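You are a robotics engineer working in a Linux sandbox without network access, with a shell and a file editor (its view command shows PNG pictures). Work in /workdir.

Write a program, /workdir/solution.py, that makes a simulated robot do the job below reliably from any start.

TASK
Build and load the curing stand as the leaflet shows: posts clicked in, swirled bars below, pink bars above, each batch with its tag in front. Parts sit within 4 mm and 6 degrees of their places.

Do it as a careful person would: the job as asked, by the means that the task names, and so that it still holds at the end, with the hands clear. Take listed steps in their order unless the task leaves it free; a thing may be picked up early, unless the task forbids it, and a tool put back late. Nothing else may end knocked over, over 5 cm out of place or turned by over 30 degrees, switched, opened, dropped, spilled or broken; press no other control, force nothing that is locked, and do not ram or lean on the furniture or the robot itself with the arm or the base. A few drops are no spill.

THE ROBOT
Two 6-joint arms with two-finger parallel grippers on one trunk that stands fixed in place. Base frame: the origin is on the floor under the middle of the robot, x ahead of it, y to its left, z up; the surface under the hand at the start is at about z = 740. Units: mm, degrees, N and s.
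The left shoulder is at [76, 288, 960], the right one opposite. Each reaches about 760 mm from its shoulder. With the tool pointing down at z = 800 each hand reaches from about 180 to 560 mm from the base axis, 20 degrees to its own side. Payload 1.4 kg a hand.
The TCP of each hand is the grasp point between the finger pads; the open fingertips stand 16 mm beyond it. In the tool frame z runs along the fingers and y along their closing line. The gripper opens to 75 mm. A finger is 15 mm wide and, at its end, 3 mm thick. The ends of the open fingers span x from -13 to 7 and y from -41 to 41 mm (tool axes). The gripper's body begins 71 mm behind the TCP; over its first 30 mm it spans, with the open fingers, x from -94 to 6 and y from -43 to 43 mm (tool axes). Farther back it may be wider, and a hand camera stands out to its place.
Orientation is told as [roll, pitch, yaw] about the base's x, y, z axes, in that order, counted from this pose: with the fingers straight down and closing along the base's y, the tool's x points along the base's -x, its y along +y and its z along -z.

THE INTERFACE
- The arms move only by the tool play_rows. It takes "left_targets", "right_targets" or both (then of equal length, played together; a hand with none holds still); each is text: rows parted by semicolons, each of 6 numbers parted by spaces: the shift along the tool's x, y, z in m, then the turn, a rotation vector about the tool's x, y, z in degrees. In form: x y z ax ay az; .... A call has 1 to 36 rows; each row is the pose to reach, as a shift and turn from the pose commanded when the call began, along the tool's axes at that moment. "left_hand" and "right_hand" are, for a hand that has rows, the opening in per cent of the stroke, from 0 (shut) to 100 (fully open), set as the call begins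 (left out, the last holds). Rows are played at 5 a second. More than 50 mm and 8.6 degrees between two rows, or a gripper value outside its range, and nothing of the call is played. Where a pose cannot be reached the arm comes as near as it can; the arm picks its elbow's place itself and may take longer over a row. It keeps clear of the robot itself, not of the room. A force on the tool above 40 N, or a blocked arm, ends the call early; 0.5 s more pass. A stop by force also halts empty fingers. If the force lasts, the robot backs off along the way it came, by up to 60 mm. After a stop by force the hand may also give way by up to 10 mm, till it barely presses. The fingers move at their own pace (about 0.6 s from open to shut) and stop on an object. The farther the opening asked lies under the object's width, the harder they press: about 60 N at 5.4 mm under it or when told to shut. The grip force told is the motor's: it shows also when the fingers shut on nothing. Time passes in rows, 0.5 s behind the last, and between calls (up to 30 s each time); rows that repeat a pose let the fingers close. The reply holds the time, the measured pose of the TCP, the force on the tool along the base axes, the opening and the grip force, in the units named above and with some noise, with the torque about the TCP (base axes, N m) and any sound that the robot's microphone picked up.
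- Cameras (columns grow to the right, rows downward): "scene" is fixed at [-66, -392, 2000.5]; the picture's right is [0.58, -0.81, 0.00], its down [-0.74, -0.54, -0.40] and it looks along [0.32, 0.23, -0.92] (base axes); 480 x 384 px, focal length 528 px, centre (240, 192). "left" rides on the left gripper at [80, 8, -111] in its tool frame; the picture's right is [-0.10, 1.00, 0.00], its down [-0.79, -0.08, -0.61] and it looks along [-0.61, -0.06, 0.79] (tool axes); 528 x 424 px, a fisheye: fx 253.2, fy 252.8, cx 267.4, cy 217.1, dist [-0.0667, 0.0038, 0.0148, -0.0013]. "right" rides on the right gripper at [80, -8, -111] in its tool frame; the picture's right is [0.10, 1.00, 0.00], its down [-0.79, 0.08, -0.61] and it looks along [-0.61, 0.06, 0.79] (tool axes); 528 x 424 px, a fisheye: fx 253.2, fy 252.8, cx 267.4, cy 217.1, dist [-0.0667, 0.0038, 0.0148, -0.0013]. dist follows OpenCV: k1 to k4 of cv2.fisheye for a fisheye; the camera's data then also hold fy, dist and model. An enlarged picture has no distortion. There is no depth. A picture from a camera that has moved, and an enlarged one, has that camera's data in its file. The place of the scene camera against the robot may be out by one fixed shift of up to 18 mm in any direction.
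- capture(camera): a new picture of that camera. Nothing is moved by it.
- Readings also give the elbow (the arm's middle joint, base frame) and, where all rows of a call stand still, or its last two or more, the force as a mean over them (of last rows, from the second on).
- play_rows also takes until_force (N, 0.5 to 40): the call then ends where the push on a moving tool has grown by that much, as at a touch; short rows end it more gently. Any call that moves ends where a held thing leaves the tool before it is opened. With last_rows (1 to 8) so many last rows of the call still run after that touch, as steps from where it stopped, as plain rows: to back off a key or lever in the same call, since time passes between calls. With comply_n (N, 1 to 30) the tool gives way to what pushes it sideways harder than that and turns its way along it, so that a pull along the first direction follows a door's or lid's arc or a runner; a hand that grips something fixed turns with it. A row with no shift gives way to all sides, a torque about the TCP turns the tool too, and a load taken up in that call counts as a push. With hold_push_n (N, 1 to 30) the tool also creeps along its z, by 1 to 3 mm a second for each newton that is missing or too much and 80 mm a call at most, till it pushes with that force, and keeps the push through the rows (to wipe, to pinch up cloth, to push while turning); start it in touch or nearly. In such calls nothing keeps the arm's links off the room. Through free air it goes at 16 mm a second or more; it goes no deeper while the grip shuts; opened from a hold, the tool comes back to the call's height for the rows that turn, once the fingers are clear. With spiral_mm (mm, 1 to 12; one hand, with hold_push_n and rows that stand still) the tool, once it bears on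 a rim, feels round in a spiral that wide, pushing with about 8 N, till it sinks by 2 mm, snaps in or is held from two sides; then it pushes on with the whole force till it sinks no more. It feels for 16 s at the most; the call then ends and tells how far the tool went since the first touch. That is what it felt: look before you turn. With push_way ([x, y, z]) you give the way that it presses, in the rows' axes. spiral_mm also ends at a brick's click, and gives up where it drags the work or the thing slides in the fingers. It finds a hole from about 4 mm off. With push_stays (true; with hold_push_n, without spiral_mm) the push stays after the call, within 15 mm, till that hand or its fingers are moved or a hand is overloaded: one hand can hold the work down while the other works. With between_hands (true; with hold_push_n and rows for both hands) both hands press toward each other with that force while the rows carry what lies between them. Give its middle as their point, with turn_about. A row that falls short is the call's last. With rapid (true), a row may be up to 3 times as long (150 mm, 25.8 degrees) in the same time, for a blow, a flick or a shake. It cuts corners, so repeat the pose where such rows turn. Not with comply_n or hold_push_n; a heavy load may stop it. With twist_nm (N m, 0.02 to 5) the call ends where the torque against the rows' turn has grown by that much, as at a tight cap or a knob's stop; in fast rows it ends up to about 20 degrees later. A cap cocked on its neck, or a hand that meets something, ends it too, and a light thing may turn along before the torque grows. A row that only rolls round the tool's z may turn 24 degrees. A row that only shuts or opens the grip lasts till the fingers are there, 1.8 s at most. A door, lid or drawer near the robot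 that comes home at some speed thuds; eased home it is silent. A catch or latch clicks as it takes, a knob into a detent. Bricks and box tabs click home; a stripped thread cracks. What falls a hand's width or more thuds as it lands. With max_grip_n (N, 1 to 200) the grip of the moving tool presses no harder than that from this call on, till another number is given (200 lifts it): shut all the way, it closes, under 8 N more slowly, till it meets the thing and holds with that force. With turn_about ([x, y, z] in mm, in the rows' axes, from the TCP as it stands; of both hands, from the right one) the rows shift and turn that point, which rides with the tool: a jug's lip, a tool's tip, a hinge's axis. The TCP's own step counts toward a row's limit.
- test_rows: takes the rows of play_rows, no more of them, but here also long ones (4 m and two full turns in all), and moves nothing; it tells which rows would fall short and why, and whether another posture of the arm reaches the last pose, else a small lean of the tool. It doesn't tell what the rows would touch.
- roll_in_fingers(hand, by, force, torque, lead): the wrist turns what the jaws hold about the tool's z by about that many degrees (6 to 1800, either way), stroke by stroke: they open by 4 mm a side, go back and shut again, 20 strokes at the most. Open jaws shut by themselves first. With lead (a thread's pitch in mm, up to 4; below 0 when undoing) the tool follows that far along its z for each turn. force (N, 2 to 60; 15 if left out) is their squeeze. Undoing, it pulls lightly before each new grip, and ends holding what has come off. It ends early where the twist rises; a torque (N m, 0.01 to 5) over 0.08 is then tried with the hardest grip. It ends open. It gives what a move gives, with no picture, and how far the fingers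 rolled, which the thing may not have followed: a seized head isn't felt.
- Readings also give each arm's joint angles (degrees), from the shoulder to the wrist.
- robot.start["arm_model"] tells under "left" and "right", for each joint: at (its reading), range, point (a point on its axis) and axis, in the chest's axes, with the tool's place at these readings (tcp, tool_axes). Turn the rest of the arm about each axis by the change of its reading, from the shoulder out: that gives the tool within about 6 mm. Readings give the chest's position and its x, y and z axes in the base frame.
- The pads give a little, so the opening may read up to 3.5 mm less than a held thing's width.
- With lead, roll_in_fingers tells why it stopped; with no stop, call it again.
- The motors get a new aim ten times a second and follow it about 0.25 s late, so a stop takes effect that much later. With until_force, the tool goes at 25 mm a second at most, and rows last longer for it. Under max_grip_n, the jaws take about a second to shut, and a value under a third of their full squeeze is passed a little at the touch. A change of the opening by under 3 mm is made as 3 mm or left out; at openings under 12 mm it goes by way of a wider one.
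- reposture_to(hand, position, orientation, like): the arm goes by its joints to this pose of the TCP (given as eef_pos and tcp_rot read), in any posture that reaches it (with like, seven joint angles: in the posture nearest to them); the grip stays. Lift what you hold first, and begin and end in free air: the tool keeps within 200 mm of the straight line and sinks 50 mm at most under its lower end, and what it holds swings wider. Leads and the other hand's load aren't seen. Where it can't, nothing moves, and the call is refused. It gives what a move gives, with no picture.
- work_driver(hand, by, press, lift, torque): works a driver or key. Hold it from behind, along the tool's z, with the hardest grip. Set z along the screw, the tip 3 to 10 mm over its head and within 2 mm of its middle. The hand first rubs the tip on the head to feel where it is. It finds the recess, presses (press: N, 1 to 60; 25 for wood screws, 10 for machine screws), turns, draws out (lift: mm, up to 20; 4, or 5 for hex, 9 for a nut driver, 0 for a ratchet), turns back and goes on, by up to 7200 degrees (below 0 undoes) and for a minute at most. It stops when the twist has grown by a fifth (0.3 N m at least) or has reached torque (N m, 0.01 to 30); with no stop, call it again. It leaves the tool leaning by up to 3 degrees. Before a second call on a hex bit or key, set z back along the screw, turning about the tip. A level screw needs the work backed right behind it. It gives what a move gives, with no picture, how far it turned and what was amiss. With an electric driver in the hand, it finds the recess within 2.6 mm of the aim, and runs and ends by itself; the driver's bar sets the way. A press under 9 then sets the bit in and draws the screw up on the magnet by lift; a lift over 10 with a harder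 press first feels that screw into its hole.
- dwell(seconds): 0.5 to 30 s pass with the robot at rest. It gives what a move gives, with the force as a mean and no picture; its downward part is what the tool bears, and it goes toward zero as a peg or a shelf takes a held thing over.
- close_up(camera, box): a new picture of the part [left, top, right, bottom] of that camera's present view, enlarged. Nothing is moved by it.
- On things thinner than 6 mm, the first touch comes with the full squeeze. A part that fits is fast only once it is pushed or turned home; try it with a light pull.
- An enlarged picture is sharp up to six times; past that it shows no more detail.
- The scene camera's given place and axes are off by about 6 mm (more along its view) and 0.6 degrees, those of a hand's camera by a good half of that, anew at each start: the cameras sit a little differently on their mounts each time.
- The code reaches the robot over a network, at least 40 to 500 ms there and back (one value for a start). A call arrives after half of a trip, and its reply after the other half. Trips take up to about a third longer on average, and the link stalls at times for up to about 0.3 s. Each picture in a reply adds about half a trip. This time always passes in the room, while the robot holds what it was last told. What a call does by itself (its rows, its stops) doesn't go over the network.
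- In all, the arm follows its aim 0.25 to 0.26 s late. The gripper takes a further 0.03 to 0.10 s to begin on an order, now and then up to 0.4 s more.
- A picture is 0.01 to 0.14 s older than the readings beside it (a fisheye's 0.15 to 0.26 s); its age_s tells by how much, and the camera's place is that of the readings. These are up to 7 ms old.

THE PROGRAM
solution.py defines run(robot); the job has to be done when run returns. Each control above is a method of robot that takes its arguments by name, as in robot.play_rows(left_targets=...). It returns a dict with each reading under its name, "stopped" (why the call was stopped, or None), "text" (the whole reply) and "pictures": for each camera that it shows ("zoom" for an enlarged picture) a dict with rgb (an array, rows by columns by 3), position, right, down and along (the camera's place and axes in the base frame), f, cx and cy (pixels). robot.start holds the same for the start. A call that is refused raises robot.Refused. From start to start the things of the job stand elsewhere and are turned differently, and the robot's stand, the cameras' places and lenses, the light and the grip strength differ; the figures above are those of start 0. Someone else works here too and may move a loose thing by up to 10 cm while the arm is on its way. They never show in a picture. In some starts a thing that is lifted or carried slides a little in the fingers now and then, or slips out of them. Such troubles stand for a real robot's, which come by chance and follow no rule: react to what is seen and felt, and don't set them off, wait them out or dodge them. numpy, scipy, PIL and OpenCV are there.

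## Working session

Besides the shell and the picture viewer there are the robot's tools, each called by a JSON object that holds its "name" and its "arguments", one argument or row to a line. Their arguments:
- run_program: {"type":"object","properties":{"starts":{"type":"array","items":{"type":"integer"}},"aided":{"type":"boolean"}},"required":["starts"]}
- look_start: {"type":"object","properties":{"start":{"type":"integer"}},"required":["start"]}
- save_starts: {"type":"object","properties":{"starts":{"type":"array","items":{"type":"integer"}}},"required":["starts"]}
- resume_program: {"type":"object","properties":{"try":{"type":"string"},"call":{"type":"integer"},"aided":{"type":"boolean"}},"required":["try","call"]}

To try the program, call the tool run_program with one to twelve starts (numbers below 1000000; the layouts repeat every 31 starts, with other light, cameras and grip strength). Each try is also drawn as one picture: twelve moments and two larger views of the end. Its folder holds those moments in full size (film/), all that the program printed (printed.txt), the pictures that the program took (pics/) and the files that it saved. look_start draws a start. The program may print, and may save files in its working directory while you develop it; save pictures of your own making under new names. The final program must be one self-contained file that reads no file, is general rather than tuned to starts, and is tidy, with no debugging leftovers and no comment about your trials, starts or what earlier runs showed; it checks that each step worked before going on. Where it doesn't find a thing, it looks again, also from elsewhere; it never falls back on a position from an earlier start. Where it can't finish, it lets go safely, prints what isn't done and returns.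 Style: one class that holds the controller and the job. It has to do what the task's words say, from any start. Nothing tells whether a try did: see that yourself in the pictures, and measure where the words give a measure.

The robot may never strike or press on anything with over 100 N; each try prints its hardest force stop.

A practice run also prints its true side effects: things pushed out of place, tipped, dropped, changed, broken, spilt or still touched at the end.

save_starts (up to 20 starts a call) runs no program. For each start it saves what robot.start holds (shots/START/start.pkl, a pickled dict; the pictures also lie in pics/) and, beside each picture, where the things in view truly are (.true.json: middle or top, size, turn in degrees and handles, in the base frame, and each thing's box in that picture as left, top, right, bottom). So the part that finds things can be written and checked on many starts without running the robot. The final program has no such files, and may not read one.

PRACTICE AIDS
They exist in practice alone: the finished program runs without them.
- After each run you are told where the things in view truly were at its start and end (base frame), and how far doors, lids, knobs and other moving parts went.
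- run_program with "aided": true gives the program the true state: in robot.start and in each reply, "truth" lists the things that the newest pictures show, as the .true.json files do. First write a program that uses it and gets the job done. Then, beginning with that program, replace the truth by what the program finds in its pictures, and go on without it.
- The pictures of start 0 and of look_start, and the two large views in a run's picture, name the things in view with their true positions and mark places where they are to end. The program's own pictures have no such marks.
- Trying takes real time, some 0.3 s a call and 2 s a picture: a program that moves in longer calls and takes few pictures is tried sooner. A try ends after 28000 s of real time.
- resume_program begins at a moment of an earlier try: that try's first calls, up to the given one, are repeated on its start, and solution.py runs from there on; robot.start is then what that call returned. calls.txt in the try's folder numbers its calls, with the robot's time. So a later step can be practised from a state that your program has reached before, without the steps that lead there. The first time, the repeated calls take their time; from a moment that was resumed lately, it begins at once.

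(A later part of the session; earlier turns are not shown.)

View /workdir/v/leaf.png

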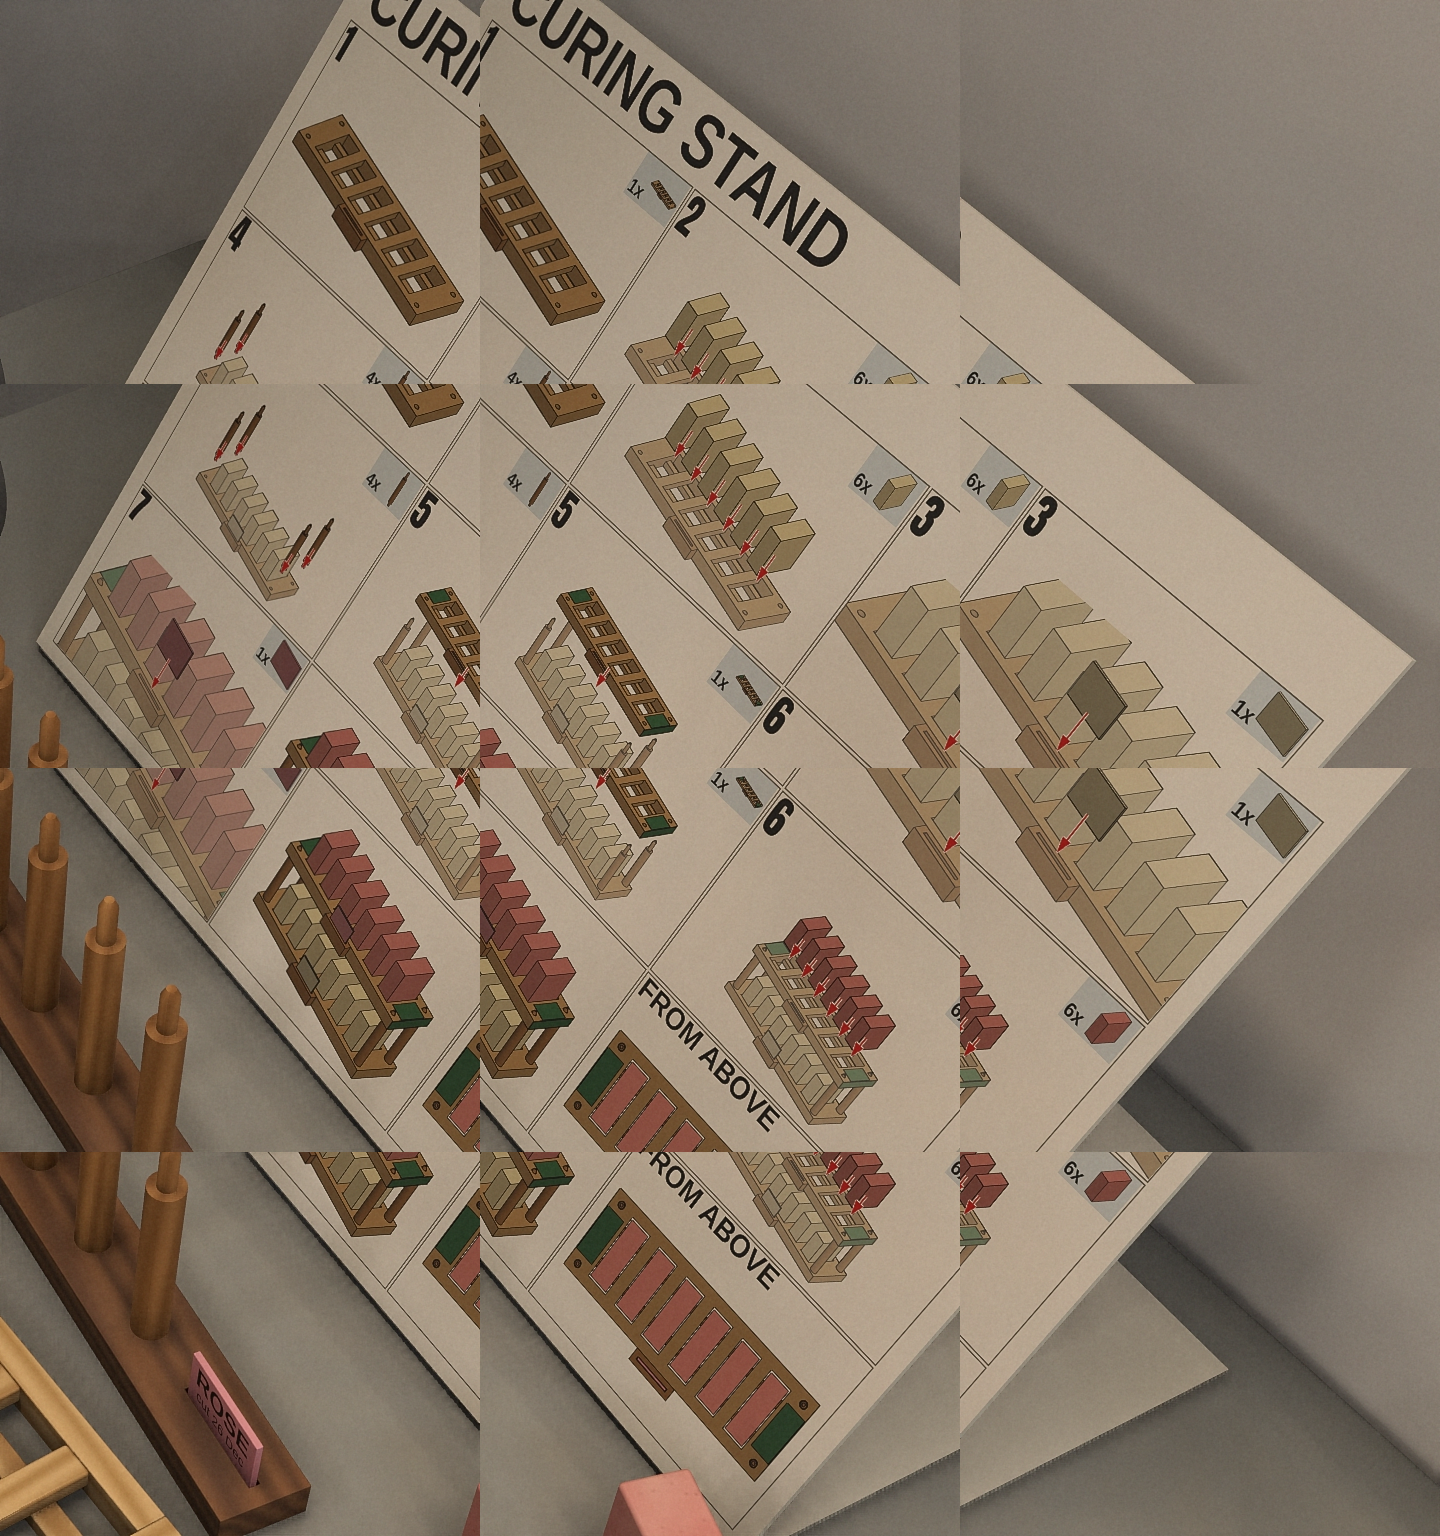

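View /workdir/v/leaf2.png

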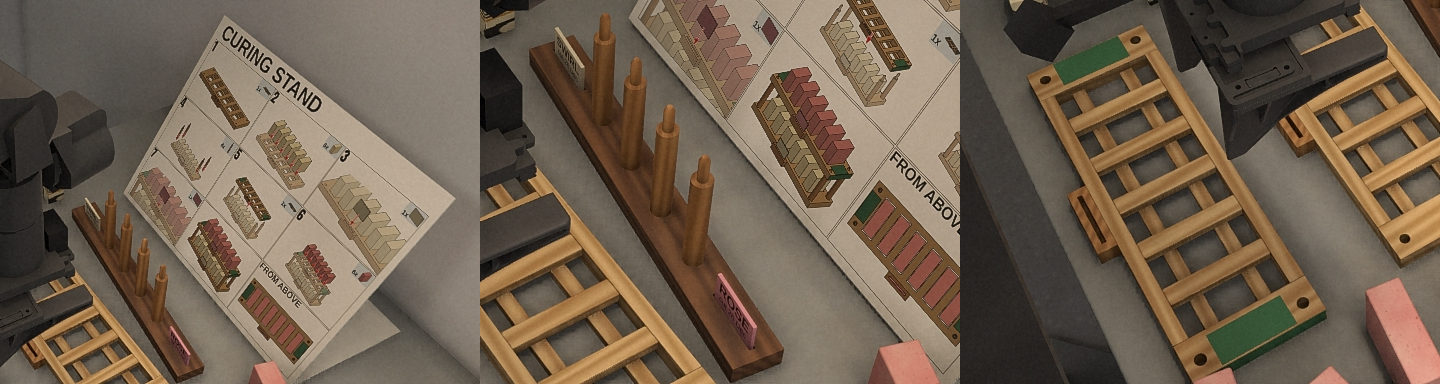

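View /workdir/runs/002_start9/film.png

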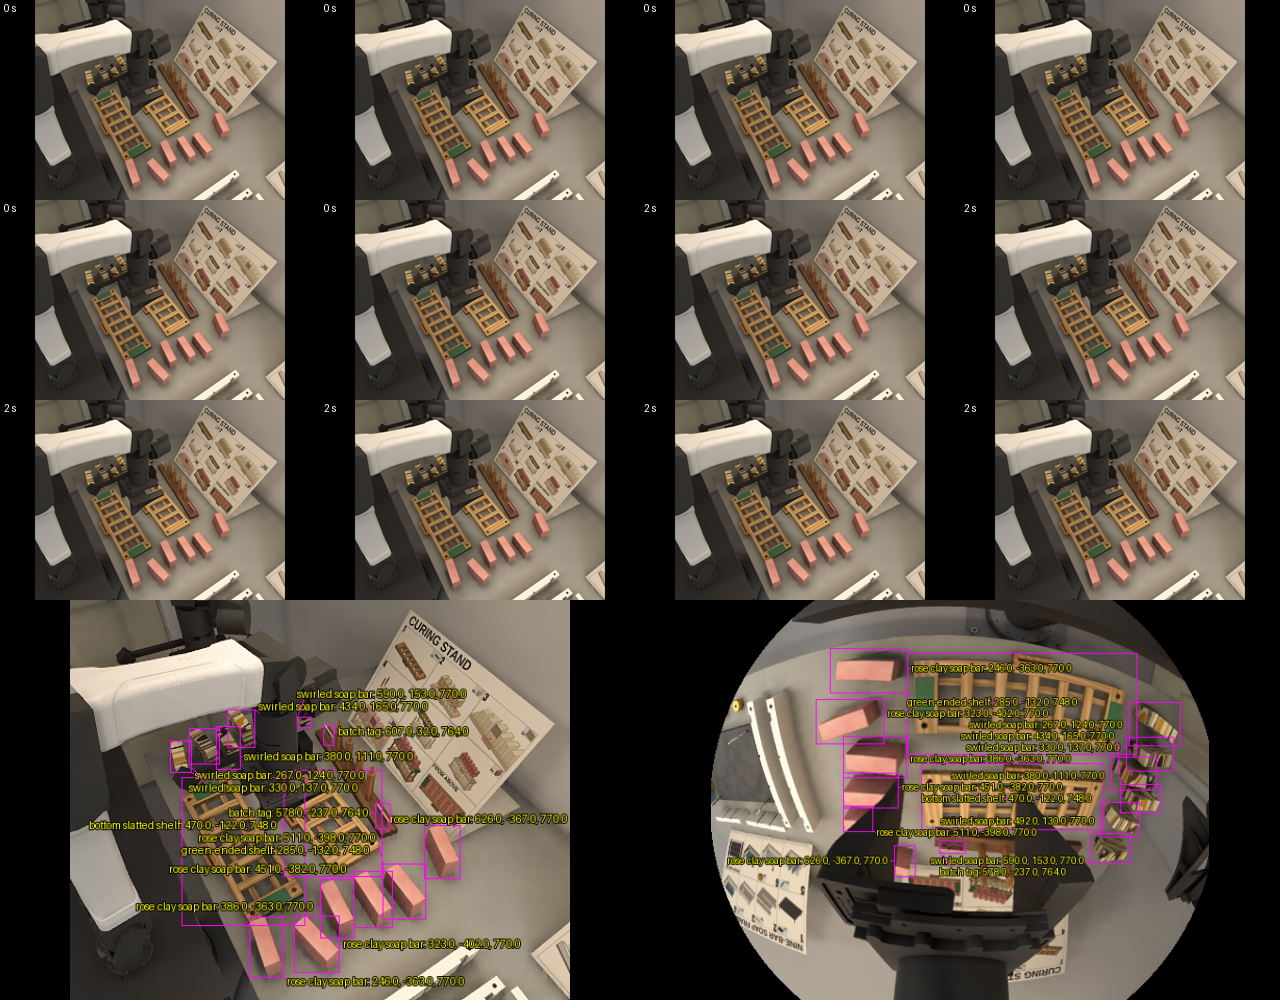

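```bash
cd /workdir; cat > lib0.py <<'EOF'
import numpy as np, time, pickle
from scipy.spatial.transform import Rotation as Rot
R0=np.diag([-1.,1,-1])
def rpy(r,p,y): return Rot.from_euler('xyz',[r,p,y],degrees=True).as_matrix()@R0
def to_rpy(R): return Rot.from_matrix(R@R0).as_euler('xyz',degrees=True)
class C:
    def __init__(s,robot):
        s.r=robot; s.last=robot.start
        s.cmd={h:s.meas(h) for h in ('left','right')}
    def meas(s,h): return np.array(s.last[h+'_eef_pos'],float), rpy(*s.last[h+'_tcp_rot'])
    def go(s,h,p,R=None,step=35,astep=7,hold=0,grip=None,**kw):
        p0,Rc=s.cmd[h]; p=np.array(p,float); R=Rc if R is None else R
        d=Rc.T@(p-p0); rv=Rot.from_matrix(Rc.T@R).as_rotvec(degrees=True)
        n=int(max(1,np.ceil(np.linalg.norm(d)/step),np.ceil(np.linalg.norm(rv)/astep)))
        rows=[np.r_[d*k/n/1000,rv*k/n] for k in range(1,n+1)]; rows+=[rows[-1]]*hold
        a={h+'_targets':';'.join(' '.join('%.5f'%v for v in r) for r in rows)}
        if grip is not None: a[h+'_hand']=grip
        t=time.time()
        s.last=s.r.play_rows(**a,**kw); s.cmd[h]=(p,R)
        m=s.meas(h)
        print('go',h,p.round(1),to_rpy(R).round(1),'err',(m[0]-p).round(1),Rot.from_matrix(m[1]@R.T).as_rotvec(degrees=True).round(1),'F',s.last[h+'_wrist_force'],'t',s.last['t'],'real %.1f'%(time.time()-t),s.last['stopped'],list(s.last.get('pictures',{})))
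        return s.last
EOF
cat > solution.py <<'EOF'
import sys, os
print(os.getcwd(), os.listdir('.'))
sys.path.insert(0,'/workdir')
from lib0 import *
def run(robot):
    c=C(robot)
    r=c.go('left',[300,330,1000],rpy(0,0,0))
    print(r['text'])
    c.go('right',[408,-118,900],rpy(0,0,0))
    t=time.time(); r=robot.capture(camera='right'); print(time.time()-t, r['text'])
    t=time.time(); r=robot.close_up(camera='right',box=[130,40,400,260]); print(time.time()-t,r['text'])
    print({k:(v.shape if k=='rgb' else v) for k,v in r['pictures']['zoom'].items()})
    for d in [(1,0,0),(1,0,0),(1,0,0),(1,0,0),(-1,0,0),(-1,0,0),(-1,0,0),(-1,0,0),(0,1,0),(0,1,0),(0,1,0),(0,1,0),(0,-1,0),(0,-1,0),(0,-1,0),(0,-1,0),(0,0,1),(0,0,1),(0,0,1),(0,0,1),(0,0,-1),(0,0,-1),(0,0,-1),(0,0,-1)]:
        c.go('right',c.cmd['right'][0]+2*np.array(d))
    r=robot.dwell(seconds=2); print(r['text'])
    r=robot.test_rows(right_targets='-0.2 0 0.1 0 0 0; -0.25 0 0.1 0 0 90; -0.25 0 0.1 0 0 -90'); print(r['text']); print(r.keys())
EOF
```

```text
(no output)
```

{"name": "run_program", "arguments": {
  "starts": [0],
  "aided": true
}}

```text
start 0: the program ran to its end; ended at 29 s after 30 calls; force stops 0; side effects: none; picture: runs/003_start0/film.png
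truly, at the start (base frame, mm): bottom slatted shelf middle [408.0, -118.0, 748.0], turned -92.0 degrees; green-ended shelf middle [243.0, -127.0, 748.0], turned -93.0 degrees; swirled soap bar middle [209.0, 144.0, 770.0], turned -111.0 degrees; swirled soap bar middle [273.0, 133.0, 770.0], turned -90.0 degrees; swirled soap bar middle [337.0, 144.0, 770.0], turned -81.0 degrees; swirled soap bar middle [403.0, 133.0, 770.0], turned -92.0 degrees; swirled soap bar middle [458.0, 150.0, 770.0], turned -94.0 degrees; swirled soap bar middle [528.0, 144.0, 770.0], turned -86.0 degrees; batch tag middle [538.0, 32.0, 764.0], turned -94.0 degrees; rose clay soap bar middle [210.0, -376.0, 770.0], turned -106.0 degrees; rose clay soap bar middle [267.0, -377.0, 770.0], turned -90.0 degrees; rose clay soap bar middle [330.0, -396.0, 770.0], turned -94.0 degrees; rose clay soap bar middle [389.0, -393.0, 770.0], turned -95.0 degrees; rose clay soap bar middle [450.0, -371.0, 770.0], turned -70.0 degrees; rose clay soap bar middle [523.0, -404.0, 770.0], turned -102.0 degrees; batch tag middle [520.0, -238.0, 764.0], turned -94.0 degrees
truly, at the end (base frame, mm): bottom slatted shelf middle [408.0, -118.0, 748.0], turned -92.0 degrees; green-ended shelf middle [243.0, -127.0, 748.0], turned -93.0 degrees; swirled soap bar middle [209.0, 144.0, 770.0], turned -111.0 degrees; swirled soap bar middle [273.0, 133.0, 770.0], turned -90.0 degrees; swirled soap bar middle [337.0, 144.0, 770.0], turned -81.0 degrees; swirled soap bar middle [403.0, 133.0, 770.0], turned -92.0 degrees; swirled soap bar middle [458.0, 150.0, 770.0], turned -94.0 degrees; swirled soap bar middle [528.0, 144.0, 770.0], turned -86.0 degrees; batch tag middle [538.0, 32.0, 764.0], turned -94.0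 degrees; rose clay soap bar middle [210.0, -376.0, 770.0], turned -106.0 degrees; rose clay soap bar middle [267.0, -377.0, 770.0], turned -90.0 degrees; rose clay soap bar middle [330.0, -396.0, 770.0], turned -94.0 degrees; rose clay soap bar middle [389.0, -393.0, 770.0], turned -95.0 degrees; rose clay soap bar middle [450.0, -371.0, 770.0], turned -70.0 degrees; rose clay soap bar middle [523.0, -404.0, 770.0], turned -102.0 degrees; batch tag middle [520.0, -238.0, 764.0], turned -94.0 degrees
 [0.4 0.8 0.3] F [-4.4, -2.3, -2.4] t 15.3 real 0.3 None []
go right [ 408. -112.  900.] [0. 0. 0.] err [-2.1 -1.6 -1.8] [0.4 0.8 0.3] F [-2.5, -2.4, -1.3] t 16.2 real 0.3 None []
go right [ 408. -114.  900.] [0. 0. 0.] err [-1.6 -0.1 -1.7] [0.4 0.7 0.2] F [1.9, 1.7, -0.5] t 17.1 real 0.6 None []
go right [ 408. -116.  900.] [0. 0. 0.] err [-1.2  1.7 -1.5] [0.4 0.7 0.1] F [2.9, 2.1, 1.6] t 18.0 real 0.3 None []
go right [ 408. -118.  900.] [0. 0. 0.] err [-0.6  2.9 -1.6] [ 0.4  0.6 -0. ] F [6.1, 3.7, 1.0] t 18.9 real 0.4 None []
go right [ 408. -118.  902.] [0. 0. 0.] err [-0.8  2.7 -3.5] [ 0.4  0.7 -0. ] F [4.2, 2.6, 0.3] t 19.8 real 0.3 None []
go right [ 408. -118.  904.] [0. 0. 0.] err [-1.   2.6 -5.4] [ 0.4  0.7 -0. ] F [3.2, 1.9, -0.3] t 20.7 real 0.3 None []
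go right [ 408. -118.  906.] [0. 0. 0.] err [-1.2  2.3 -7.1] [ 0.4  0.8 -0. ] F [0.8, 1.2, -1.5] t 21.6 real 0.3 None []
go right [ 408. -118.  908.] [0. 0. 0.] err [-3.1  1.4 -8.6] [ 0.1  1.2 -0. ] F [-1.0, 0.6, -2.5] t 22.5 real 0.5 None []
go right [ 408. -118.  906.] [0. 0. 0.] err [-3.2  1.4 -6.5] [ 0.1  1.2 -0. ] F [0.4, 0.9, -1.7] t 23.4 real 0.3 None []
go right [ 408. -118.  904.] [0. 0. 0.] err [-3.   1.6 -4.6] [ 0.2  1.2 -0. ] F [1.6, 0.9, -1.3] t 24.3 real 0.3 None []
go right [ 408. -118.  902.] [0. 0. 0.] err [-2.7  1.6 -2.7] [ 0.2  1.1 -0. ] F [3.7, 1.8, 0.0] t 25.1 real 0.3 None []
go right [ 408. -118.  900.] [0. 0. 0.] err [-1.2  2.5 -1.4] [ 0.4  0.7 -0. ] F [6.6, 4.1, 1.6] t 26.1 real 0.3 None []
t: 28.7
left_eef_pos: [302.2, 329.5, 996.2]
left_tcp_rot: [0.0, 0.4, 0.6]
left_wrist_force: [1.5, -0.6, -0.4]
left_mean force: [2.4, -0.4, -0.6]
left_wrist_torque: [0.01, -0.05, 0.03]
left_opening: 75.0
left_grip_force: 0.1
left_joint angles: [-5.9, 3.8, 0.0, 97.1, 79.5, 90.0, -5.3]
left_elbow: [97.0, 303.9, 1223.0]
right_eef_pos: [407.0, -115.5, 898.4]
right_tcp_rot: [0.4, 0.7, 0.0]
right_wrist_force: [6.3, 4.3, 1.4]
right_mean force: [6.39, 3.32, 1.66]
right_wrist_torque: [0.02, 0.05, -0.01]
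right_opening: 75.0
right_grip_force: 0.2
right_joint angles: [25.0, 38.3, 0.0, 72.0, 70.2, 89.4, 25.0]
right_elbow: [226.0, -222.0, 1166.8]
chest position: [-0.1, 0.0, 960.1]
chest axes: [[1.0, 0.0, 0.0], [0.0, 1.0, 0.0], [0.0, 0.0, 1.0]]
right hand would fall short: row 1, 2, 3 (row 1: joint 4 at its end (1 is at the shoulder); short by 118.0 mm and 0.0 degrees; no clear posture reaches the last pose from here)
dict_keys(['stopped', 'text', 'right hand would fall short', 'truth', 'pictures'])
```

```bash
cd /workdir; cut -c1-260 runs/003_start0/printed.txt | head -64; ls runs/003_start0/pics runs/003_start0
```

```text
/workdir/runs/003_start0 ['.link', 'solution.py', 'printed.txt', 'pics']
go left [ 300.  330. 1000.] [0. 0. 0.] err [ 2.6 -1.7 -5.4] [-0.   0.6  1.2] F [2.5, -0.7, -2.0] t 2.4 real 1.0 None []
t: 2.4
left_eef_pos: [302.6, 328.3, 994.6]
left_tcp_rot: [0.0, 0.6, 1.2]
left_wrist_force: [2.5, -0.7, -2.0]
left_wrist_torque: [-0.02, -0.09, 0.09]
left_opening: 75.0
left_grip_force: 0.0
left_joint angles: [-5.8, 4.1, 0.0, 97.2, 79.4, 90.0, -4.6]
left_elbow: [99.0, 303.9, 1223.0]
right_eef_pos: [330.6, -214.5, 989.6]
right_tcp_rot: [0.6, 0.0, 0.2]
right_wrist_force: [0.3, 0.2, -0.5]
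right_wrist_torque: [0.01, -0.01, 0.02]
right_opening: 75.0
right_grip_force: 0.2
right_joint angles: [14.9, 11.6, 0.0, 89.6, 78.6, 89.4, 14.7]
right_elbow: [131.2, -281.0, 1219.1]
left joints allow a turn about the tool's z of: [120.0, -130.0]
chest position: [-0.1, 0.0, 960.1]
chest axes: [[1.0, 0.0, 0.0], [0.0, 1.0, 0.0], [0.0, 0.0, 1.0]]
go right [ 408. -118.  900.] [0. 0. 0.] err [-5.9 -3.9  1.9] [0.4 0.8 0.8] F [-7.9, -3.5, -2.2] t 4.0 real 0.7 None []
0.860663652420044 taken
1.0195140838623047 1.30 times; it has an f, cx and cy of its own
{'position': array([ 324.8, -130.8, 1014.4]), 'right': array([-0.1038,  0.9946,  0.0082]), 'down': array([0.7922, 0.0777, 0.6054]), 'along': array([ 0.6015,  0.0693, -0.7959]), 'f': 330.1, 'cx': 270.3, 'cy': 406.0, 'age_s': 0.223, 'rgb': (528, 528, 3)}
go right [ 410. -118.  900.] [0. 0. 0.] err [-3.8 -1.4  3.6] [0.7 0.  0.4] F [-8.5, -5.2, -1.8] t 5.5 real 0.4 None []
go right [ 412. -118.  900.] [0. 0. 0.] err [-2.2  0.   3.9] [ 0.9 -0.3  0.4] F [-9.1, -4.4, -1.9] t 6.3 real 0.7 None []
go right [ 414. -118.  900.] [0. 0. 0.] err [-2.6  0.5  3.7] [ 0.9 -0.4  0.4] F [-9.6, -4.8, -3.2] t 7.2 real 0.4 None []
go right [ 416. -118.  900.] [0. 0. 0.] err [-1.6  1.   3.5] [ 0.9 -0.4  0.3] F [-9.2, -4.6, -2.3] t 8.1 real 0.4 None []
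go right [ 414. -118.  900.] [0. 0. 0.] err [0.1 1.3 3.7] [ 0.9 -0.4  0.3] F [-4.0, -2.2, -0.1] t 9.0 real 0.4 None []
go right [ 412. -118.  900.] [0. 0. 0.] err [2.2 1.9 3.6] [ 0.9 -0.4  0.4] F [0.6, -0.1, 1.0] t 9.9 real 0.4 None []
go right [ 410. -118.  900.] [0. 0. 0.] err [2.  1.4 2.4] [ 0.8 -0.1  0.4] F [5.0, 0.9, 1.6] t 10.8 real 0.3 None []
go right [ 408. -118.  900.] [0. 0. 0.] err [ 0.6 -0.1 -0.7] [0.4 0.6 0.4] F [6.3, 2.6, 1.9] t 11.7 real 0.5 None []
go right [ 408. -116.  900.] [0. 0. 0.] err [ 0.3 -1.9 -1.5] [0.4 0.7 0.3] F [4.0, -0.3, 0.8] t 12.7 real 0.3 None []
go right [ 408. -114.  900.] [0. 0. 0.] err [-0.6 -2.1 -1.5] [0.4 0.7 0.4] F [2.8, -0.1, 0.3] t 13.6 real 0.3 None []
go right [ 408. -112.  900.] [0. 0. 0.] err [-1.3 -2.9 -1.5] [0.4 0.8 0.3] F [-1.4, -1.9, -1.5] t 14.4 real 0.3 None []
go right [ 408. -110.  900.] [0. 0. 0.] err [-2.1 -3.6 -1.9] [0.4 0.8 0.3] F [-4.4, -2.3, -2.4] t 15.3 real 0.3 None []
go right [ 408. -112.  900.] [0. 0. 0.] err [-2.1 -1.6 -1.8] [0.4 0.8 0.3] F [-2.5, -2.4, -1.3] t 16.2 real 0.3 None []
go right [ 408. -114.  900.] [0. 0. 0.] err [-1.6 -0.1 -1.7] [0.4 0.7 0.2] F [1.9, 1.7, -0.5] t 17.1 real 0.6 None []
go right [ 408. -116.  900.] [0. 0. 0.] err [-1.2  1.7 -1.5] [0.4 0.7 0.1] F [2.9, 2.1, 1.6] t 18.0 real 0.3 None []
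go right [ 408. -118.  900.] [0. 0. 0.] err [-0.6  2.9 -1.6] [ 0.4  0.6 -0. ] F [6.1, 3.7, 1.0] t 18.9 real 0.4 None []
go right [ 408. -118.  902.] [0. 0. 0.] err [-0.8  2.7 -3.5] [ 0.4  0.7 -0. ] F [4.2, 2.6, 0.3] t 19.8 real 0.3 None []
go right [ 408. -118.  904.] [0. 0. 0.] err [-1.   2.6 -5.4] [ 0.4  0.7 -0. ] F [3.2, 1.9, -0.3] t 20.7 real 0.3 None []
go right [ 408. -118.  906.] [0. 0. 0.] err [-1.2  2.3 -7.1] [ 0.4  0.8 -0. ] F [0.8, 1.2, -1.5] t 21.6 real 0.3 None []
go right [ 408. -118.  908.] [0. 0. 0.] err [-3.1  1.4 -8.6] [ 0.1  1.2 -0. ] F [-1.0, 0.6, -2.5] t 22.5 real 0.5 None []
go right [ 408. -118.  906.] [0. 0. 0.] err [-3.2  1.4 -6.5] [ 0.1  1.2 -0. ] F [0.4, 0.9, -1.7] t 23.4 real 0.3 None []
go right [ 408. -118.  904.] [0. 0. 0.] err [-3.   1.6 -4.6] [ 0.2  1.2 -0. ] F [1.6, 0.9, -1.3] t 24.3 real 0.3 None []
go right [ 408. -118.  902.] [0. 0. 0.] err [-2.7  1.6 -2.7] [ 0.2  1.1 -0. ] F [3.7, 1.8, 0.0] t 25.1 real 0.3 None []
go right [ 408. -118.  900.] [0. 0. 0.] err [-1.2  2.5 -1.4] [ 0.4  0.7 -0. ] F [6.6, 4.1, 1.6] t 26.1 real 0.3 None []
t: 28.7
left_eef_pos: [302.2, 329.5, 996.2]
left_tcp_rot: [0.0, 0.4, 0.6]
left_wrist_force: [1.5, -0.6, -0.4]
left_mean force: [2.4, -0.4, -0.6]
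left_wrist_torque: [0.01, -0.05, 0.03]
left_opening: 75.0
left_grip_force: 0.1
left_joint angles: [-5.9, 3.8, 0.0, 97.1, 79.5, 90.0, -5.3]
left_elbow: [97.0, 303.9, 1223.0]
right_eef_pos: [407.0, -115.5, 898.4]
right_tcp_rot: [0.4, 0.7, 0.0]
right_wrist_force: [6.3, 4.3, 1.4]
right_mean force: [6.39, 3.32, 1.66]
runs/003_start0:
calls.txt
film
film.png
pics
printed.txt
solution.py

runs/003_start0/pics:
000_left.json
000_left.png
000_right.json
000_right.png
000_scene.json
000_scene.png
003_right.json
003_right.png
004_zoom.json
004_zoom.png
```

```bash
cd /workdir; python3 -c "
import cv2, numpy as np
a=cv2.imread('runs/003_start0/pics/003_right.png'); b=cv2.imread('runs/003_start0/pics/004_zoom.png')
a=cv2.resize(a,(1056,848),interpolation=cv2.INTER_CUBIC); b=cv2.resize(b,(848,848),interpolation=cv2.INTER_CUBIC)
cv2.imwrite('v/a.png',np.hstack([a,b]))"; cat runs/003_start0/pics/003_right.json
```

```text
{"position": [324.6, -131.2, 1014.3], "right": [-0.1059, 0.9943, 0.0077], "down": [0.7928, 0.0797, 0.6043], "along": [0.6003, 0.0701, -0.7967], "f": 253.2, "cx": 267.4, "cy": 217.1, "fy": 252.8, "dist": [-0.0667, 0.0038, 0.0148, -0.0013], "model": "fisheye", "age_s": 0.22}
```

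View /workdir/v/a.png

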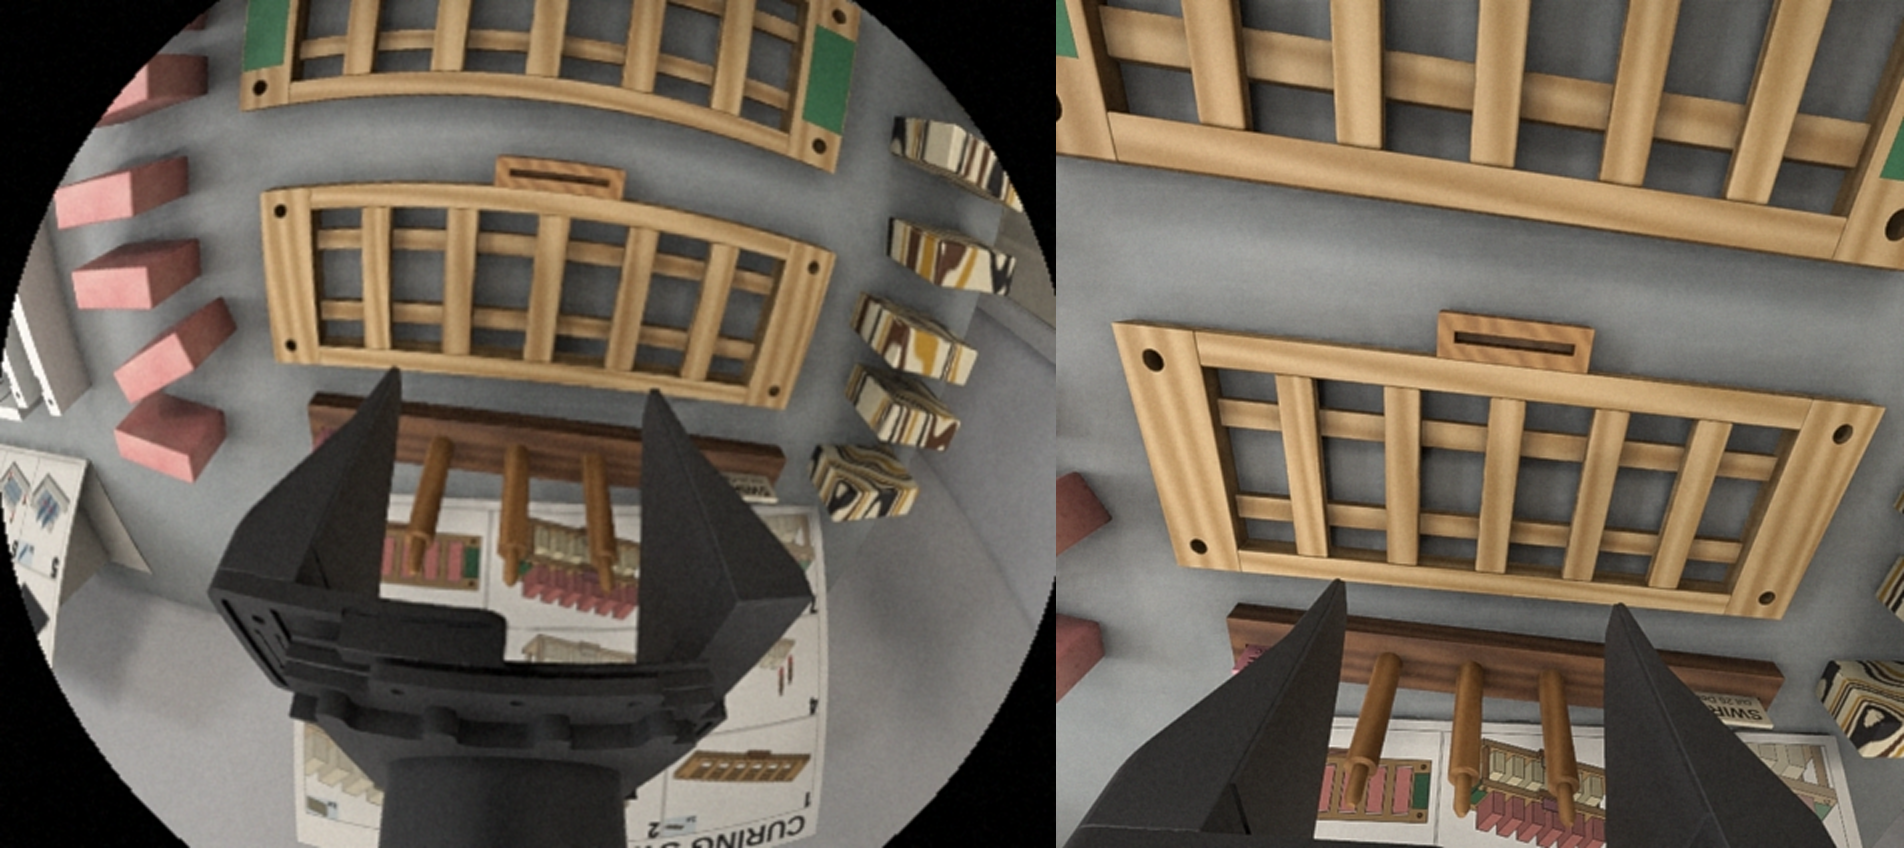

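```bash
cd /workdir; cat >> lib0.py <<'EOF'
def project(cam,X):
    X=np.atleast_2d(X)-cam['position']
    x,y,z=X@cam['right'],X@cam['down'],X@cam['along']
    if cam.get('model')=='fisheye':
        r=np.hypot(x,y)+1e-9; th=np.arctan2(r,z); k=cam['dist']; t2=th*th
        d=th*(1+t2*(k[0]+t2*(k[1]+t2*(k[2]+t2*k[3]))))/r
        return np.c_[cam['cx']+cam['f']*x*d,cam['cy']+cam['fy']*y*d]
    return np.c_[cam['cx']+cam['f']*x/z,cam['cy']+cam['f']*y/z]
def zoom(robot,cam,name,X,half):
    u=project(cam,X)[0]; H,W=cam['rgb'].shape[:2]
    hw,hh=half,half*H/W
    u=np.clip(u,[hw,hh],[W-hw,H-hh])
    return robot.close_up(camera=name,box=[int(u[0]-hw),int(u[1]-hh),int(u[0]+hw),int(u[1]+hh)])['pictures']['zoom']
EOF
cat > solution.py <<'EOF'
import sys, os
sys.path.insert(0,'/workdir')
from lib0 import *
def run(robot):
    c=C(robot)
    T=robot.start['truth']
    if isinstance(T,dict): T=T['things']
    b=[t for t in T if t['name'].startswith('bottom')][0]; g=[t for t in T if t['name'].startswith('green')][0]
    tags=[t for t in T if t['name'].startswith('batch')]
    sc=robot.start['scene']
    for h in ('left','right'):
        zoom(robot,sc,'scene',c.meas(h)[0]+[30,0,40],90)
    c.go('left',[250,450,1100],rpy(0,0,0))
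    c.go('right',[250,-450,1100],rpy(0,0,0))
    robot.capture(camera='scene')
    for t in (b,g):
        zoom(robot,sc,'scene',np.array(t['centre']),90)
        for dy in (-120,0,120):
            zoom(robot,sc,'scene',np.array(t['centre'])+[-20*(dy==0),dy,0],40)
    m=np.mean([t['centre'] for t in tags],0)
    zoom(robot,sc,'scene',m+[0,0,40],80)
    for t in tags: zoom(robot,sc,'scene',np.array(t['centre']),40)
    zoom(robot,sc,'scene',m+[0,0,40],42)
EOF
```

```text
(no output)
```

{"name": "run_program", "arguments": {
  "starts": [2,3,7],
  "aided": true
}}

```text
start 2: the program crashed; ended at 0 s after 0 calls; force stops 0; side effects: none; picture: runs/004_start2/film.png
truly, at the start (base frame, mm): bottom slatted shelf middle [415.0, -20.0, 748.0], turned -90.0 degrees; green-ended shelf middle [267.0, -7.0, 748.0], turned -90.0 degrees; swirled soap bar middle [199.0, 224.0, 770.0], turned -78.0 degrees; swirled soap bar middle [279.0, 245.0, 770.0], turned -85.0 degrees; swirled soap bar middle [339.0, 235.0, 770.0], turned -92.0 degrees; swirled soap bar middle [395.0, 262.0, 770.0], turned -81.0 degrees; swirled soap bar middle [450.0, 240.0, 770.0], turned -95.0 degrees; swirled soap bar middle [562.0, 241.0, 770.0], turned -77.0 degrees; batch tag middle [525.0, 100.0, 764.0], turned -87.0 degrees; rose clay soap bar middle [200.0, -275.0, 770.0], turned -95.0 degrees; rose clay soap bar middle [278.0, -255.0, 770.0], turned -85.0 degrees; rose clay soap bar middle [338.0, -300.0, 770.0], turned -92.0 degrees; rose clay soap bar middle [397.0, -304.0, 770.0], turned -86.0 degrees; rose clay soap bar middle [450.0, -297.0, 770.0], turned -87.0 degrees; rose clay soap bar middle [519.0, -273.0, 770.0], turned -93.0 degrees; batch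 tag middle [537.0, -170.0, 764.0], turned -87.0 degrees
truly, at the end (base frame, mm): bottom slatted shelf middle [415.0, -20.0, 748.0], turned -90.0 degrees; green-ended shelf middle [267.0, -7.0, 748.0], turned -90.0 degrees; swirled soap bar middle [199.0, 224.0, 770.0], turned -78.0 degrees; swirled soap bar middle [279.0, 245.0, 770.0], turned -85.0 degrees; swirled soap bar middle [339.0, 235.0, 770.0], turned -92.0 degrees; swirled soap bar middle [395.0, 262.0, 770.0], turned -81.0 degrees; swirled soap bar middle [450.0, 240.0, 770.0], turned -95.0 degrees; swirled soap bar middle [562.0, 241.0, 770.0], turned -77.0 degrees; batch tag middle [525.0, 100.0, 764.0], turned -87.0 degrees; rose clay soap bar middle [200.0, -275.0, 770.0], turned -95.0 degrees; rose clay soap bar middle [278.0, -255.0, 770.0], turned -85.0 degrees; rose clay soap bar middle [338.0, -300.0, 770.0], turned -92.0 degrees; rose clay soap bar middle [397.0, -304.0, 770.0], turned -86.0 degrees; rose clay soap bar middle [450.0, -297.0, 770.0], turned -87.0 degrees; rose clay soap bar middle [519.0, -273.0, 770.0], turned -93.0 degrees; batch tag middle [537.0, -170.0, 764.0], turned -87.0 degrees
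Traceback (most recent call last):
  File "solution.py", line 10, in run
    sc=robot.start['scene']
       ~~~~~~~~~~~^^^^^^^^^
KeyError: 'scene'

start 3: the program crashed; ended at 0 s after 0 calls; force stops 0; side effects: none; picture: runs/004_start3/film.png
truly, at the start (base frame, mm): bottom slatted shelf middle [472.0, -29.0, 748.0], turned -88.0 degrees; green-ended shelf middle [302.0, -31.0, 748.0], turned -93.0 degrees; swirled soap bar middle [266.0, 224.0, 770.0], turned -100.0 degrees; swirled soap bar middle [328.0, 269.0, 770.0], turned -96.0 degrees; swirled soap bar middle [382.0, 224.0, 770.0], turned -97.0 degrees; swirled soap bar middle [439.0, 209.0, 770.0], turned -95.0 degrees; swirled soap bar middle [510.0, 244.0, 770.0], turned -95.0 degrees; swirled soap bar middle [581.0, 239.0, 770.0], turned -73.0 degrees; batch tag middle [601.0, 110.0, 764.0], turned -90.0 degrees; rose clay soap bar middle [263.0, -299.0, 770.0], turned -95.0 degrees; rose clay soap bar middle [329.0, -301.0, 770.0], turned -87.0 degrees; rose clay soap bar middle [384.0, -318.0, 770.0], turned -91.0 degrees; rose clay soap bar middle [430.0, -266.0, 770.0], turned -89.0 degrees; rose clay soap bar middle [481.0, -302.0, 770.0], turned -94.0 degrees; rose clay soap bar middle [553.0, -279.0, 770.0], turned -106.0 degrees; batch tag middle [603.0, -160.0, 764.0], turned -90.0 degrees
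truly, at the end (base frame, mm): bottom slatted shelf middle [472.0, -29.0, 748.0], turned -88.0 degrees; green-ended shelf middle [302.0, -31.0, 748.0], turned -93.0 degrees; swirled soap bar middle [266.0, 224.0, 770.0], turned -100.0 degrees; swirled soap bar middle [328.0, 269.0, 770.0], turned -96.0 degrees; swirled soap bar middle [382.0, 224.0, 770.0], turned -97.0 degrees; swirled soap bar middle [439.0, 209.0, 770.0], turned -95.0 degrees; swirled soap bar middle [510.0, 244.0, 770.0], turned -95.0 degrees; swirled soap bar middle [581.0, 239.0, 770.0], turned -73.0 degrees; batch tag middle [601.0, 110.0, 764.0], turned -90.0 degrees; rose clay soap bar middle [263.0, -299.0, 770.0], turned -95.0 degrees; rose clay soap bar middle [329.0, -301.0, 770.0], turned -87.0 degrees; rose clay soap bar middle [384.0, -318.0, 770.0], turned -91.0 degrees; rose clay soap bar middle [430.0, -266.0, 770.0], turned -89.0 degrees; rose clay soap bar middle [481.0, -302.0, 770.0], turned -94.0 degrees; rose clay soap bar middle [553.0, -279.0, 770.0], turned -106.0 degrees; batch tag middle [603.0, -160.0, 764.0], turned -90.0 degrees
Traceback (most recent call last):
  File "solution.py", line 10, in run
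    sc=robot.start['scene']
       ~~~~~~~~~~~^^^^^^^^^
KeyError: 'scene'

start 7: the program crashed; ended at 0 s after 0 calls; force stops 0; side effects: none; picture: runs/004_start7/film.png
truly, at the start (base frame, mm): bottom slatted shelf middle [413.0, -81.0, 748.0], turned -94.0 degrees; green-ended shelf middle [240.0, -80.0, 748.0], turned -88.0 degrees; swirled soap bar middle [211.0, 163.0, 770.0], turned -90.0 degrees; swirled soap bar middle [262.0, 151.0, 770.0], turned -94.0 degrees; swirled soap bar middle [343.0, 186.0, 770.0], turned -91.0 degrees; swirled soap bar middle [391.0, 204.0, 770.0], turned -94.0 degrees; swirled soap bar middle [446.0, 172.0, 770.0], turned -79.0 degrees; swirled soap bar middle [526.0, 193.0, 770.0], turned -77.0 degrees; batch tag middle [547.0, 79.0, 764.0], turned -94.0 degrees; rose clay soap bar middle [209.0, -362.0, 770.0], turned -104.0 degrees; rose clay soap bar middle [267.0, -352.0, 770.0], turned -95.0 degrees; rose clay soap bar middle [314.0, -323.0, 770.0], turned -90.0 degrees; rose clay soap bar middle [370.0, -334.0, 770.0], turned -88.0 degrees; rose clay soap bar middle [447.0, -346.0, 770.0], turned -92.0 degrees; rose clay soap bar middle [519.0, -315.0, 770.0], turned -112.0 degrees; batch tag middle [529.0, -190.0, 764.0], turned -94.0 degrees
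truly, at the end (base frame, mm): bottom slatted shelf middle [413.0, -81.0, 748.0], turned -94.0 degrees; green-ended shelf middle [240.0, -80.0, 748.0], turned -88.0 degrees; swirled soap bar middle [211.0, 163.0, 770.0], turned -90.0 degrees; swirled soap bar middle [262.0, 151.0, 770.0], turned -94.0 degrees; swirled soap bar middle [343.0, 186.0, 770.0], turned -91.0 degrees; swirled soap bar middle [391.0, 204.0, 770.0], turned -94.0 degrees; swirled soap bar middle [446.0, 172.0, 770.0], turned -79.0 degrees; swirled soap bar middle [526.0, 193.0, 770.0], turned -77.0 degrees; batch tag middle [547.0, 79.0, 764.0], turned -94.0 degrees; rose clay soap bar middle [209.0, -362.0, 770.0], turned -104.0 degrees; rose clay soap bar middle [267.0, -352.0, 770.0], turned -95.0 degrees; rose clay soap bar middle [314.0, -323.0, 770.0], turned -90.0 degrees; rose clay soap bar middle [370.0, -334.0, 770.0], turned -88.0 degrees; rose clay soap bar middle [447.0, -346.0, 770.0], turned -92.0 degrees; rose clay soap bar middle [519.0, -315.0, 770.0], turned -112.0 degrees; batch tag middle [529.0, -190.0, 764.0], turned -94.0 degrees
Traceback (most recent call last):
  File "solution.py", line 10, in run
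    sc=robot.start['scene']
       ~~~~~~~~~~~^^^^^^^^^
KeyError: 'scene'
```

```bash
cd /workdir; sed -i "s/robot.start\['scene'\]/robot.start['pictures']['scene']/" solution.py
```

```text
(no output)
```

{"name": "run_program", "arguments": {
  "starts": [2,3],
  "aided": true
}}

```text
start 2: the program ran to its end; ended at 10 s after 17 calls; force stops 0; side effects: none; picture: runs/005_start2/film.png
truly, at the start (base frame, mm): bottom slatted shelf middle [415.0, -20.0, 748.0], turned -90.0 degrees; green-ended shelf middle [267.0, -7.0, 748.0], turned -90.0 degrees; swirled soap bar middle [199.0, 224.0, 770.0], turned -78.0 degrees; swirled soap bar middle [279.0, 245.0, 770.0], turned -85.0 degrees; swirled soap bar middle [339.0, 235.0, 770.0], turned -92.0 degrees; swirled soap bar middle [395.0, 262.0, 770.0], turned -81.0 degrees; swirled soap bar middle [450.0, 240.0, 770.0], turned -95.0 degrees; swirled soap bar middle [562.0, 241.0, 770.0], turned -77.0 degrees; batch tag middle [525.0, 100.0, 764.0], turned -87.0 degrees; rose clay soap bar middle [200.0, -275.0, 770.0], turned -95.0 degrees; rose clay soap bar middle [278.0, -255.0, 770.0], turned -85.0 degrees; rose clay soap bar middle [338.0, -300.0, 770.0], turned -92.0 degrees; rose clay soap bar middle [397.0, -304.0, 770.0], turned -86.0 degrees; rose clay soap bar middle [450.0, -297.0, 770.0], turned -87.0 degrees; rose clay soap bar middle [519.0, -273.0, 770.0], turned -93.0 degrees; batch tag middle [537.0, -170.0, 764.0], turned -87.0 degrees
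truly, at the end (base frame, mm): bottom slatted shelf middle [415.0, -20.0, 748.0], turned -90.0 degrees; green-ended shelf middle [267.0, -7.0, 748.0], turned -90.0 degrees; swirled soap bar middle [199.0, 224.0, 770.0], turned -78.0 degrees; swirled soap bar middle [279.0, 245.0, 770.0], turned -85.0 degrees; swirled soap bar middle [339.0, 235.0, 770.0], turned -92.0 degrees; swirled soap bar middle [395.0, 262.0, 770.0], turned -81.0 degrees; swirled soap bar middle [450.0, 240.0, 770.0], turned -95.0 degrees; swirled soap bar middle [562.0, 241.0, 770.0], turned -77.0 degrees; batch tag middle [525.0, 100.0, 764.0], turned -87.0 degrees; rose clay soap bar middle [200.0, -275.0, 770.0], turned -95.0 degrees; rose clay soap bar middle [278.0, -255.0, 770.0], turned -85.0 degrees; rose clay soap bar middle [338.0, -300.0, 770.0], turned -92.0 degrees; rose clay soap bar middle [397.0, -304.0, 770.0], turned -86.0 degrees; rose clay soap bar middle [450.0, -297.0, 770.0], turned -87.0 degrees; rose clay soap bar middle [519.0, -273.0, 770.0], turned -93.0 degrees; batch tag middle [537.0, -170.0, 764.0], turned -87.0 degrees
go left [ 250.  450. 1100.] [0. 0. 0.] err [  28.6 -147.3  -72.2] [-0.4  0.8  0.7] F [-0.2, -0.8, -2.7] t 2.8 real 0.8 None []
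go right [ 250. -450. 1100.] [0. 0. 0.] err [ 28.4 154.  -72.4] [ 0.1  1.  -0.4] F [1.5, 1.3, -3.3] t 5.0 real 0.7 None []

start 3: the program ran to its end; ended at 8 s after 17 calls; force stops 0; side effects: none; picture: runs/005_start3/film.png
truly, at the start (base frame, mm): bottom slatted shelf middle [472.0, -29.0, 748.0], turned -88.0 degrees; green-ended shelf middle [302.0, -31.0, 748.0], turned -93.0 degrees; swirled soap bar middle [266.0, 224.0, 770.0], turned -100.0 degrees; swirled soap bar middle [328.0, 269.0, 770.0], turned -96.0 degrees; swirled soap bar middle [382.0, 224.0, 770.0], turned -97.0 degrees; swirled soap bar middle [439.0, 209.0, 770.0], turned -95.0 degrees; swirled soap bar middle [510.0, 244.0, 770.0], turned -95.0 degrees; swirled soap bar middle [581.0, 239.0, 770.0], turned -73.0 degrees; batch tag middle [601.0, 110.0, 764.0], turned -90.0 degrees; rose clay soap bar middle [263.0, -299.0, 770.0], turned -95.0 degrees; rose clay soap bar middle [329.0, -301.0, 770.0], turned -87.0 degrees; rose clay soap bar middle [384.0, -318.0, 770.0], turned -91.0 degrees; rose clay soap bar middle [430.0, -266.0, 770.0], turned -89.0 degrees; rose clay soap bar middle [481.0, -302.0, 770.0], turned -94.0 degrees; rose clay soap bar middle [553.0, -279.0, 770.0], turned -106.0 degrees; batch tag middle [603.0, -160.0, 764.0], turned -90.0 degrees
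truly, at the end (base frame, mm): bottom slatted shelf middle [472.0, -29.0, 748.0], turned -88.0 degrees; green-ended shelf middle [302.0, -31.0, 748.0], turned -93.0 degrees; swirled soap bar middle [266.0, 224.0, 770.0], turned -100.0 degrees; swirled soap bar middle [328.0, 269.0, 770.0], turned -96.0 degrees; swirled soap bar middle [382.0, 224.0, 770.0], turned -97.0 degrees; swirled soap bar middle [439.0, 209.0, 770.0], turned -95.0 degrees; swirled soap bar middle [510.0, 244.0, 770.0], turned -95.0 degrees; swirled soap bar middle [581.0, 239.0, 770.0], turned -73.0 degrees; batch tag middle [601.0, 110.0, 764.0], turned -90.0 degrees; rose clay soap bar middle [263.0, -299.0, 770.0], turned -95.0 degrees; rose clay soap bar middle [329.0, -301.0, 770.0], turned -87.0 degrees; rose clay soap bar middle [384.0, -318.0, 770.0], turned -91.0 degrees; rose clay soap bar middle [430.0, -266.0, 770.0], turned -89.0 degrees; rose clay soap bar middle [481.0, -302.0, 770.0], turned -94.0 degrees; rose clay soap bar middle [553.0, -279.0, 770.0], turned -106.0 degrees; batch tag middle [603.0, -160.0, 764.0], turned -90.0 degrees
go left [ 250.  450. 1100.] [0. 0. 0.] err [  26.3 -143.3  -72.6] [0.1 1.  0.5] F [-0.6, -1.7, -3.4] t 2.5 real 0.8 None []
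go right [ 250. -450. 1100.] [0. 0. 0.] err [ 28.  155.  -72.9] [ 0.1  1.  -0.7] F [-0.1, 0.6, -3.8] t 4.5 real 0.8 None []
```

```bash
cd /workdir; cat > mont.py <<'EOF'
import cv2, numpy as np, glob, sys
def mont(fs,out,cols=4,h=None,label=True):
    ims=[cv2.imread(f) if isinstance(f,str) else f for f in fs]
    H=h or max(i.shape[0] for i in ims)
    ims=[cv2.resize(i,(int(i.shape[1]*H/i.shape[0]),H),interpolation=cv2.INTER_CUBIC if H>i.shape[0] else cv2.INTER_AREA) for i in ims]
    W=max(i.shape[1] for i in ims)
    rows=(len(ims)+cols-1)//cols
    o=np.zeros((rows*H,min(cols,len(ims))*W,3),np.uint8)
    for k,i in enumerate(ims):
        i=i.copy()
        if label and isinstance(fs[k],str): cv2.putText(i,fs[k].split('/')[-1][:-4],(4,16),0,0.5,(0,255,255),1)
        o[k//cols*H:k//cols*H+H,k%cols*W:k%cols*W+i.shape[1]]=i
    cv2.imwrite(out,o)
if __name__=='__main__':
    out=sys.argv[1]; cols=int(sys.argv[2]); h=int(sys.argv[3])
    mont(sys.argv[4:],out,cols,h or None)
EOF
python3 mont.py v/a.png 4 0 runs/005_start2/pics/*zoom.png; python3 mont.py v/b.png 4 0 runs/005_start3/pics/*zoom.png; grep -i -h short runs/005_start2/printed.txt
```

```text
(no output)
```

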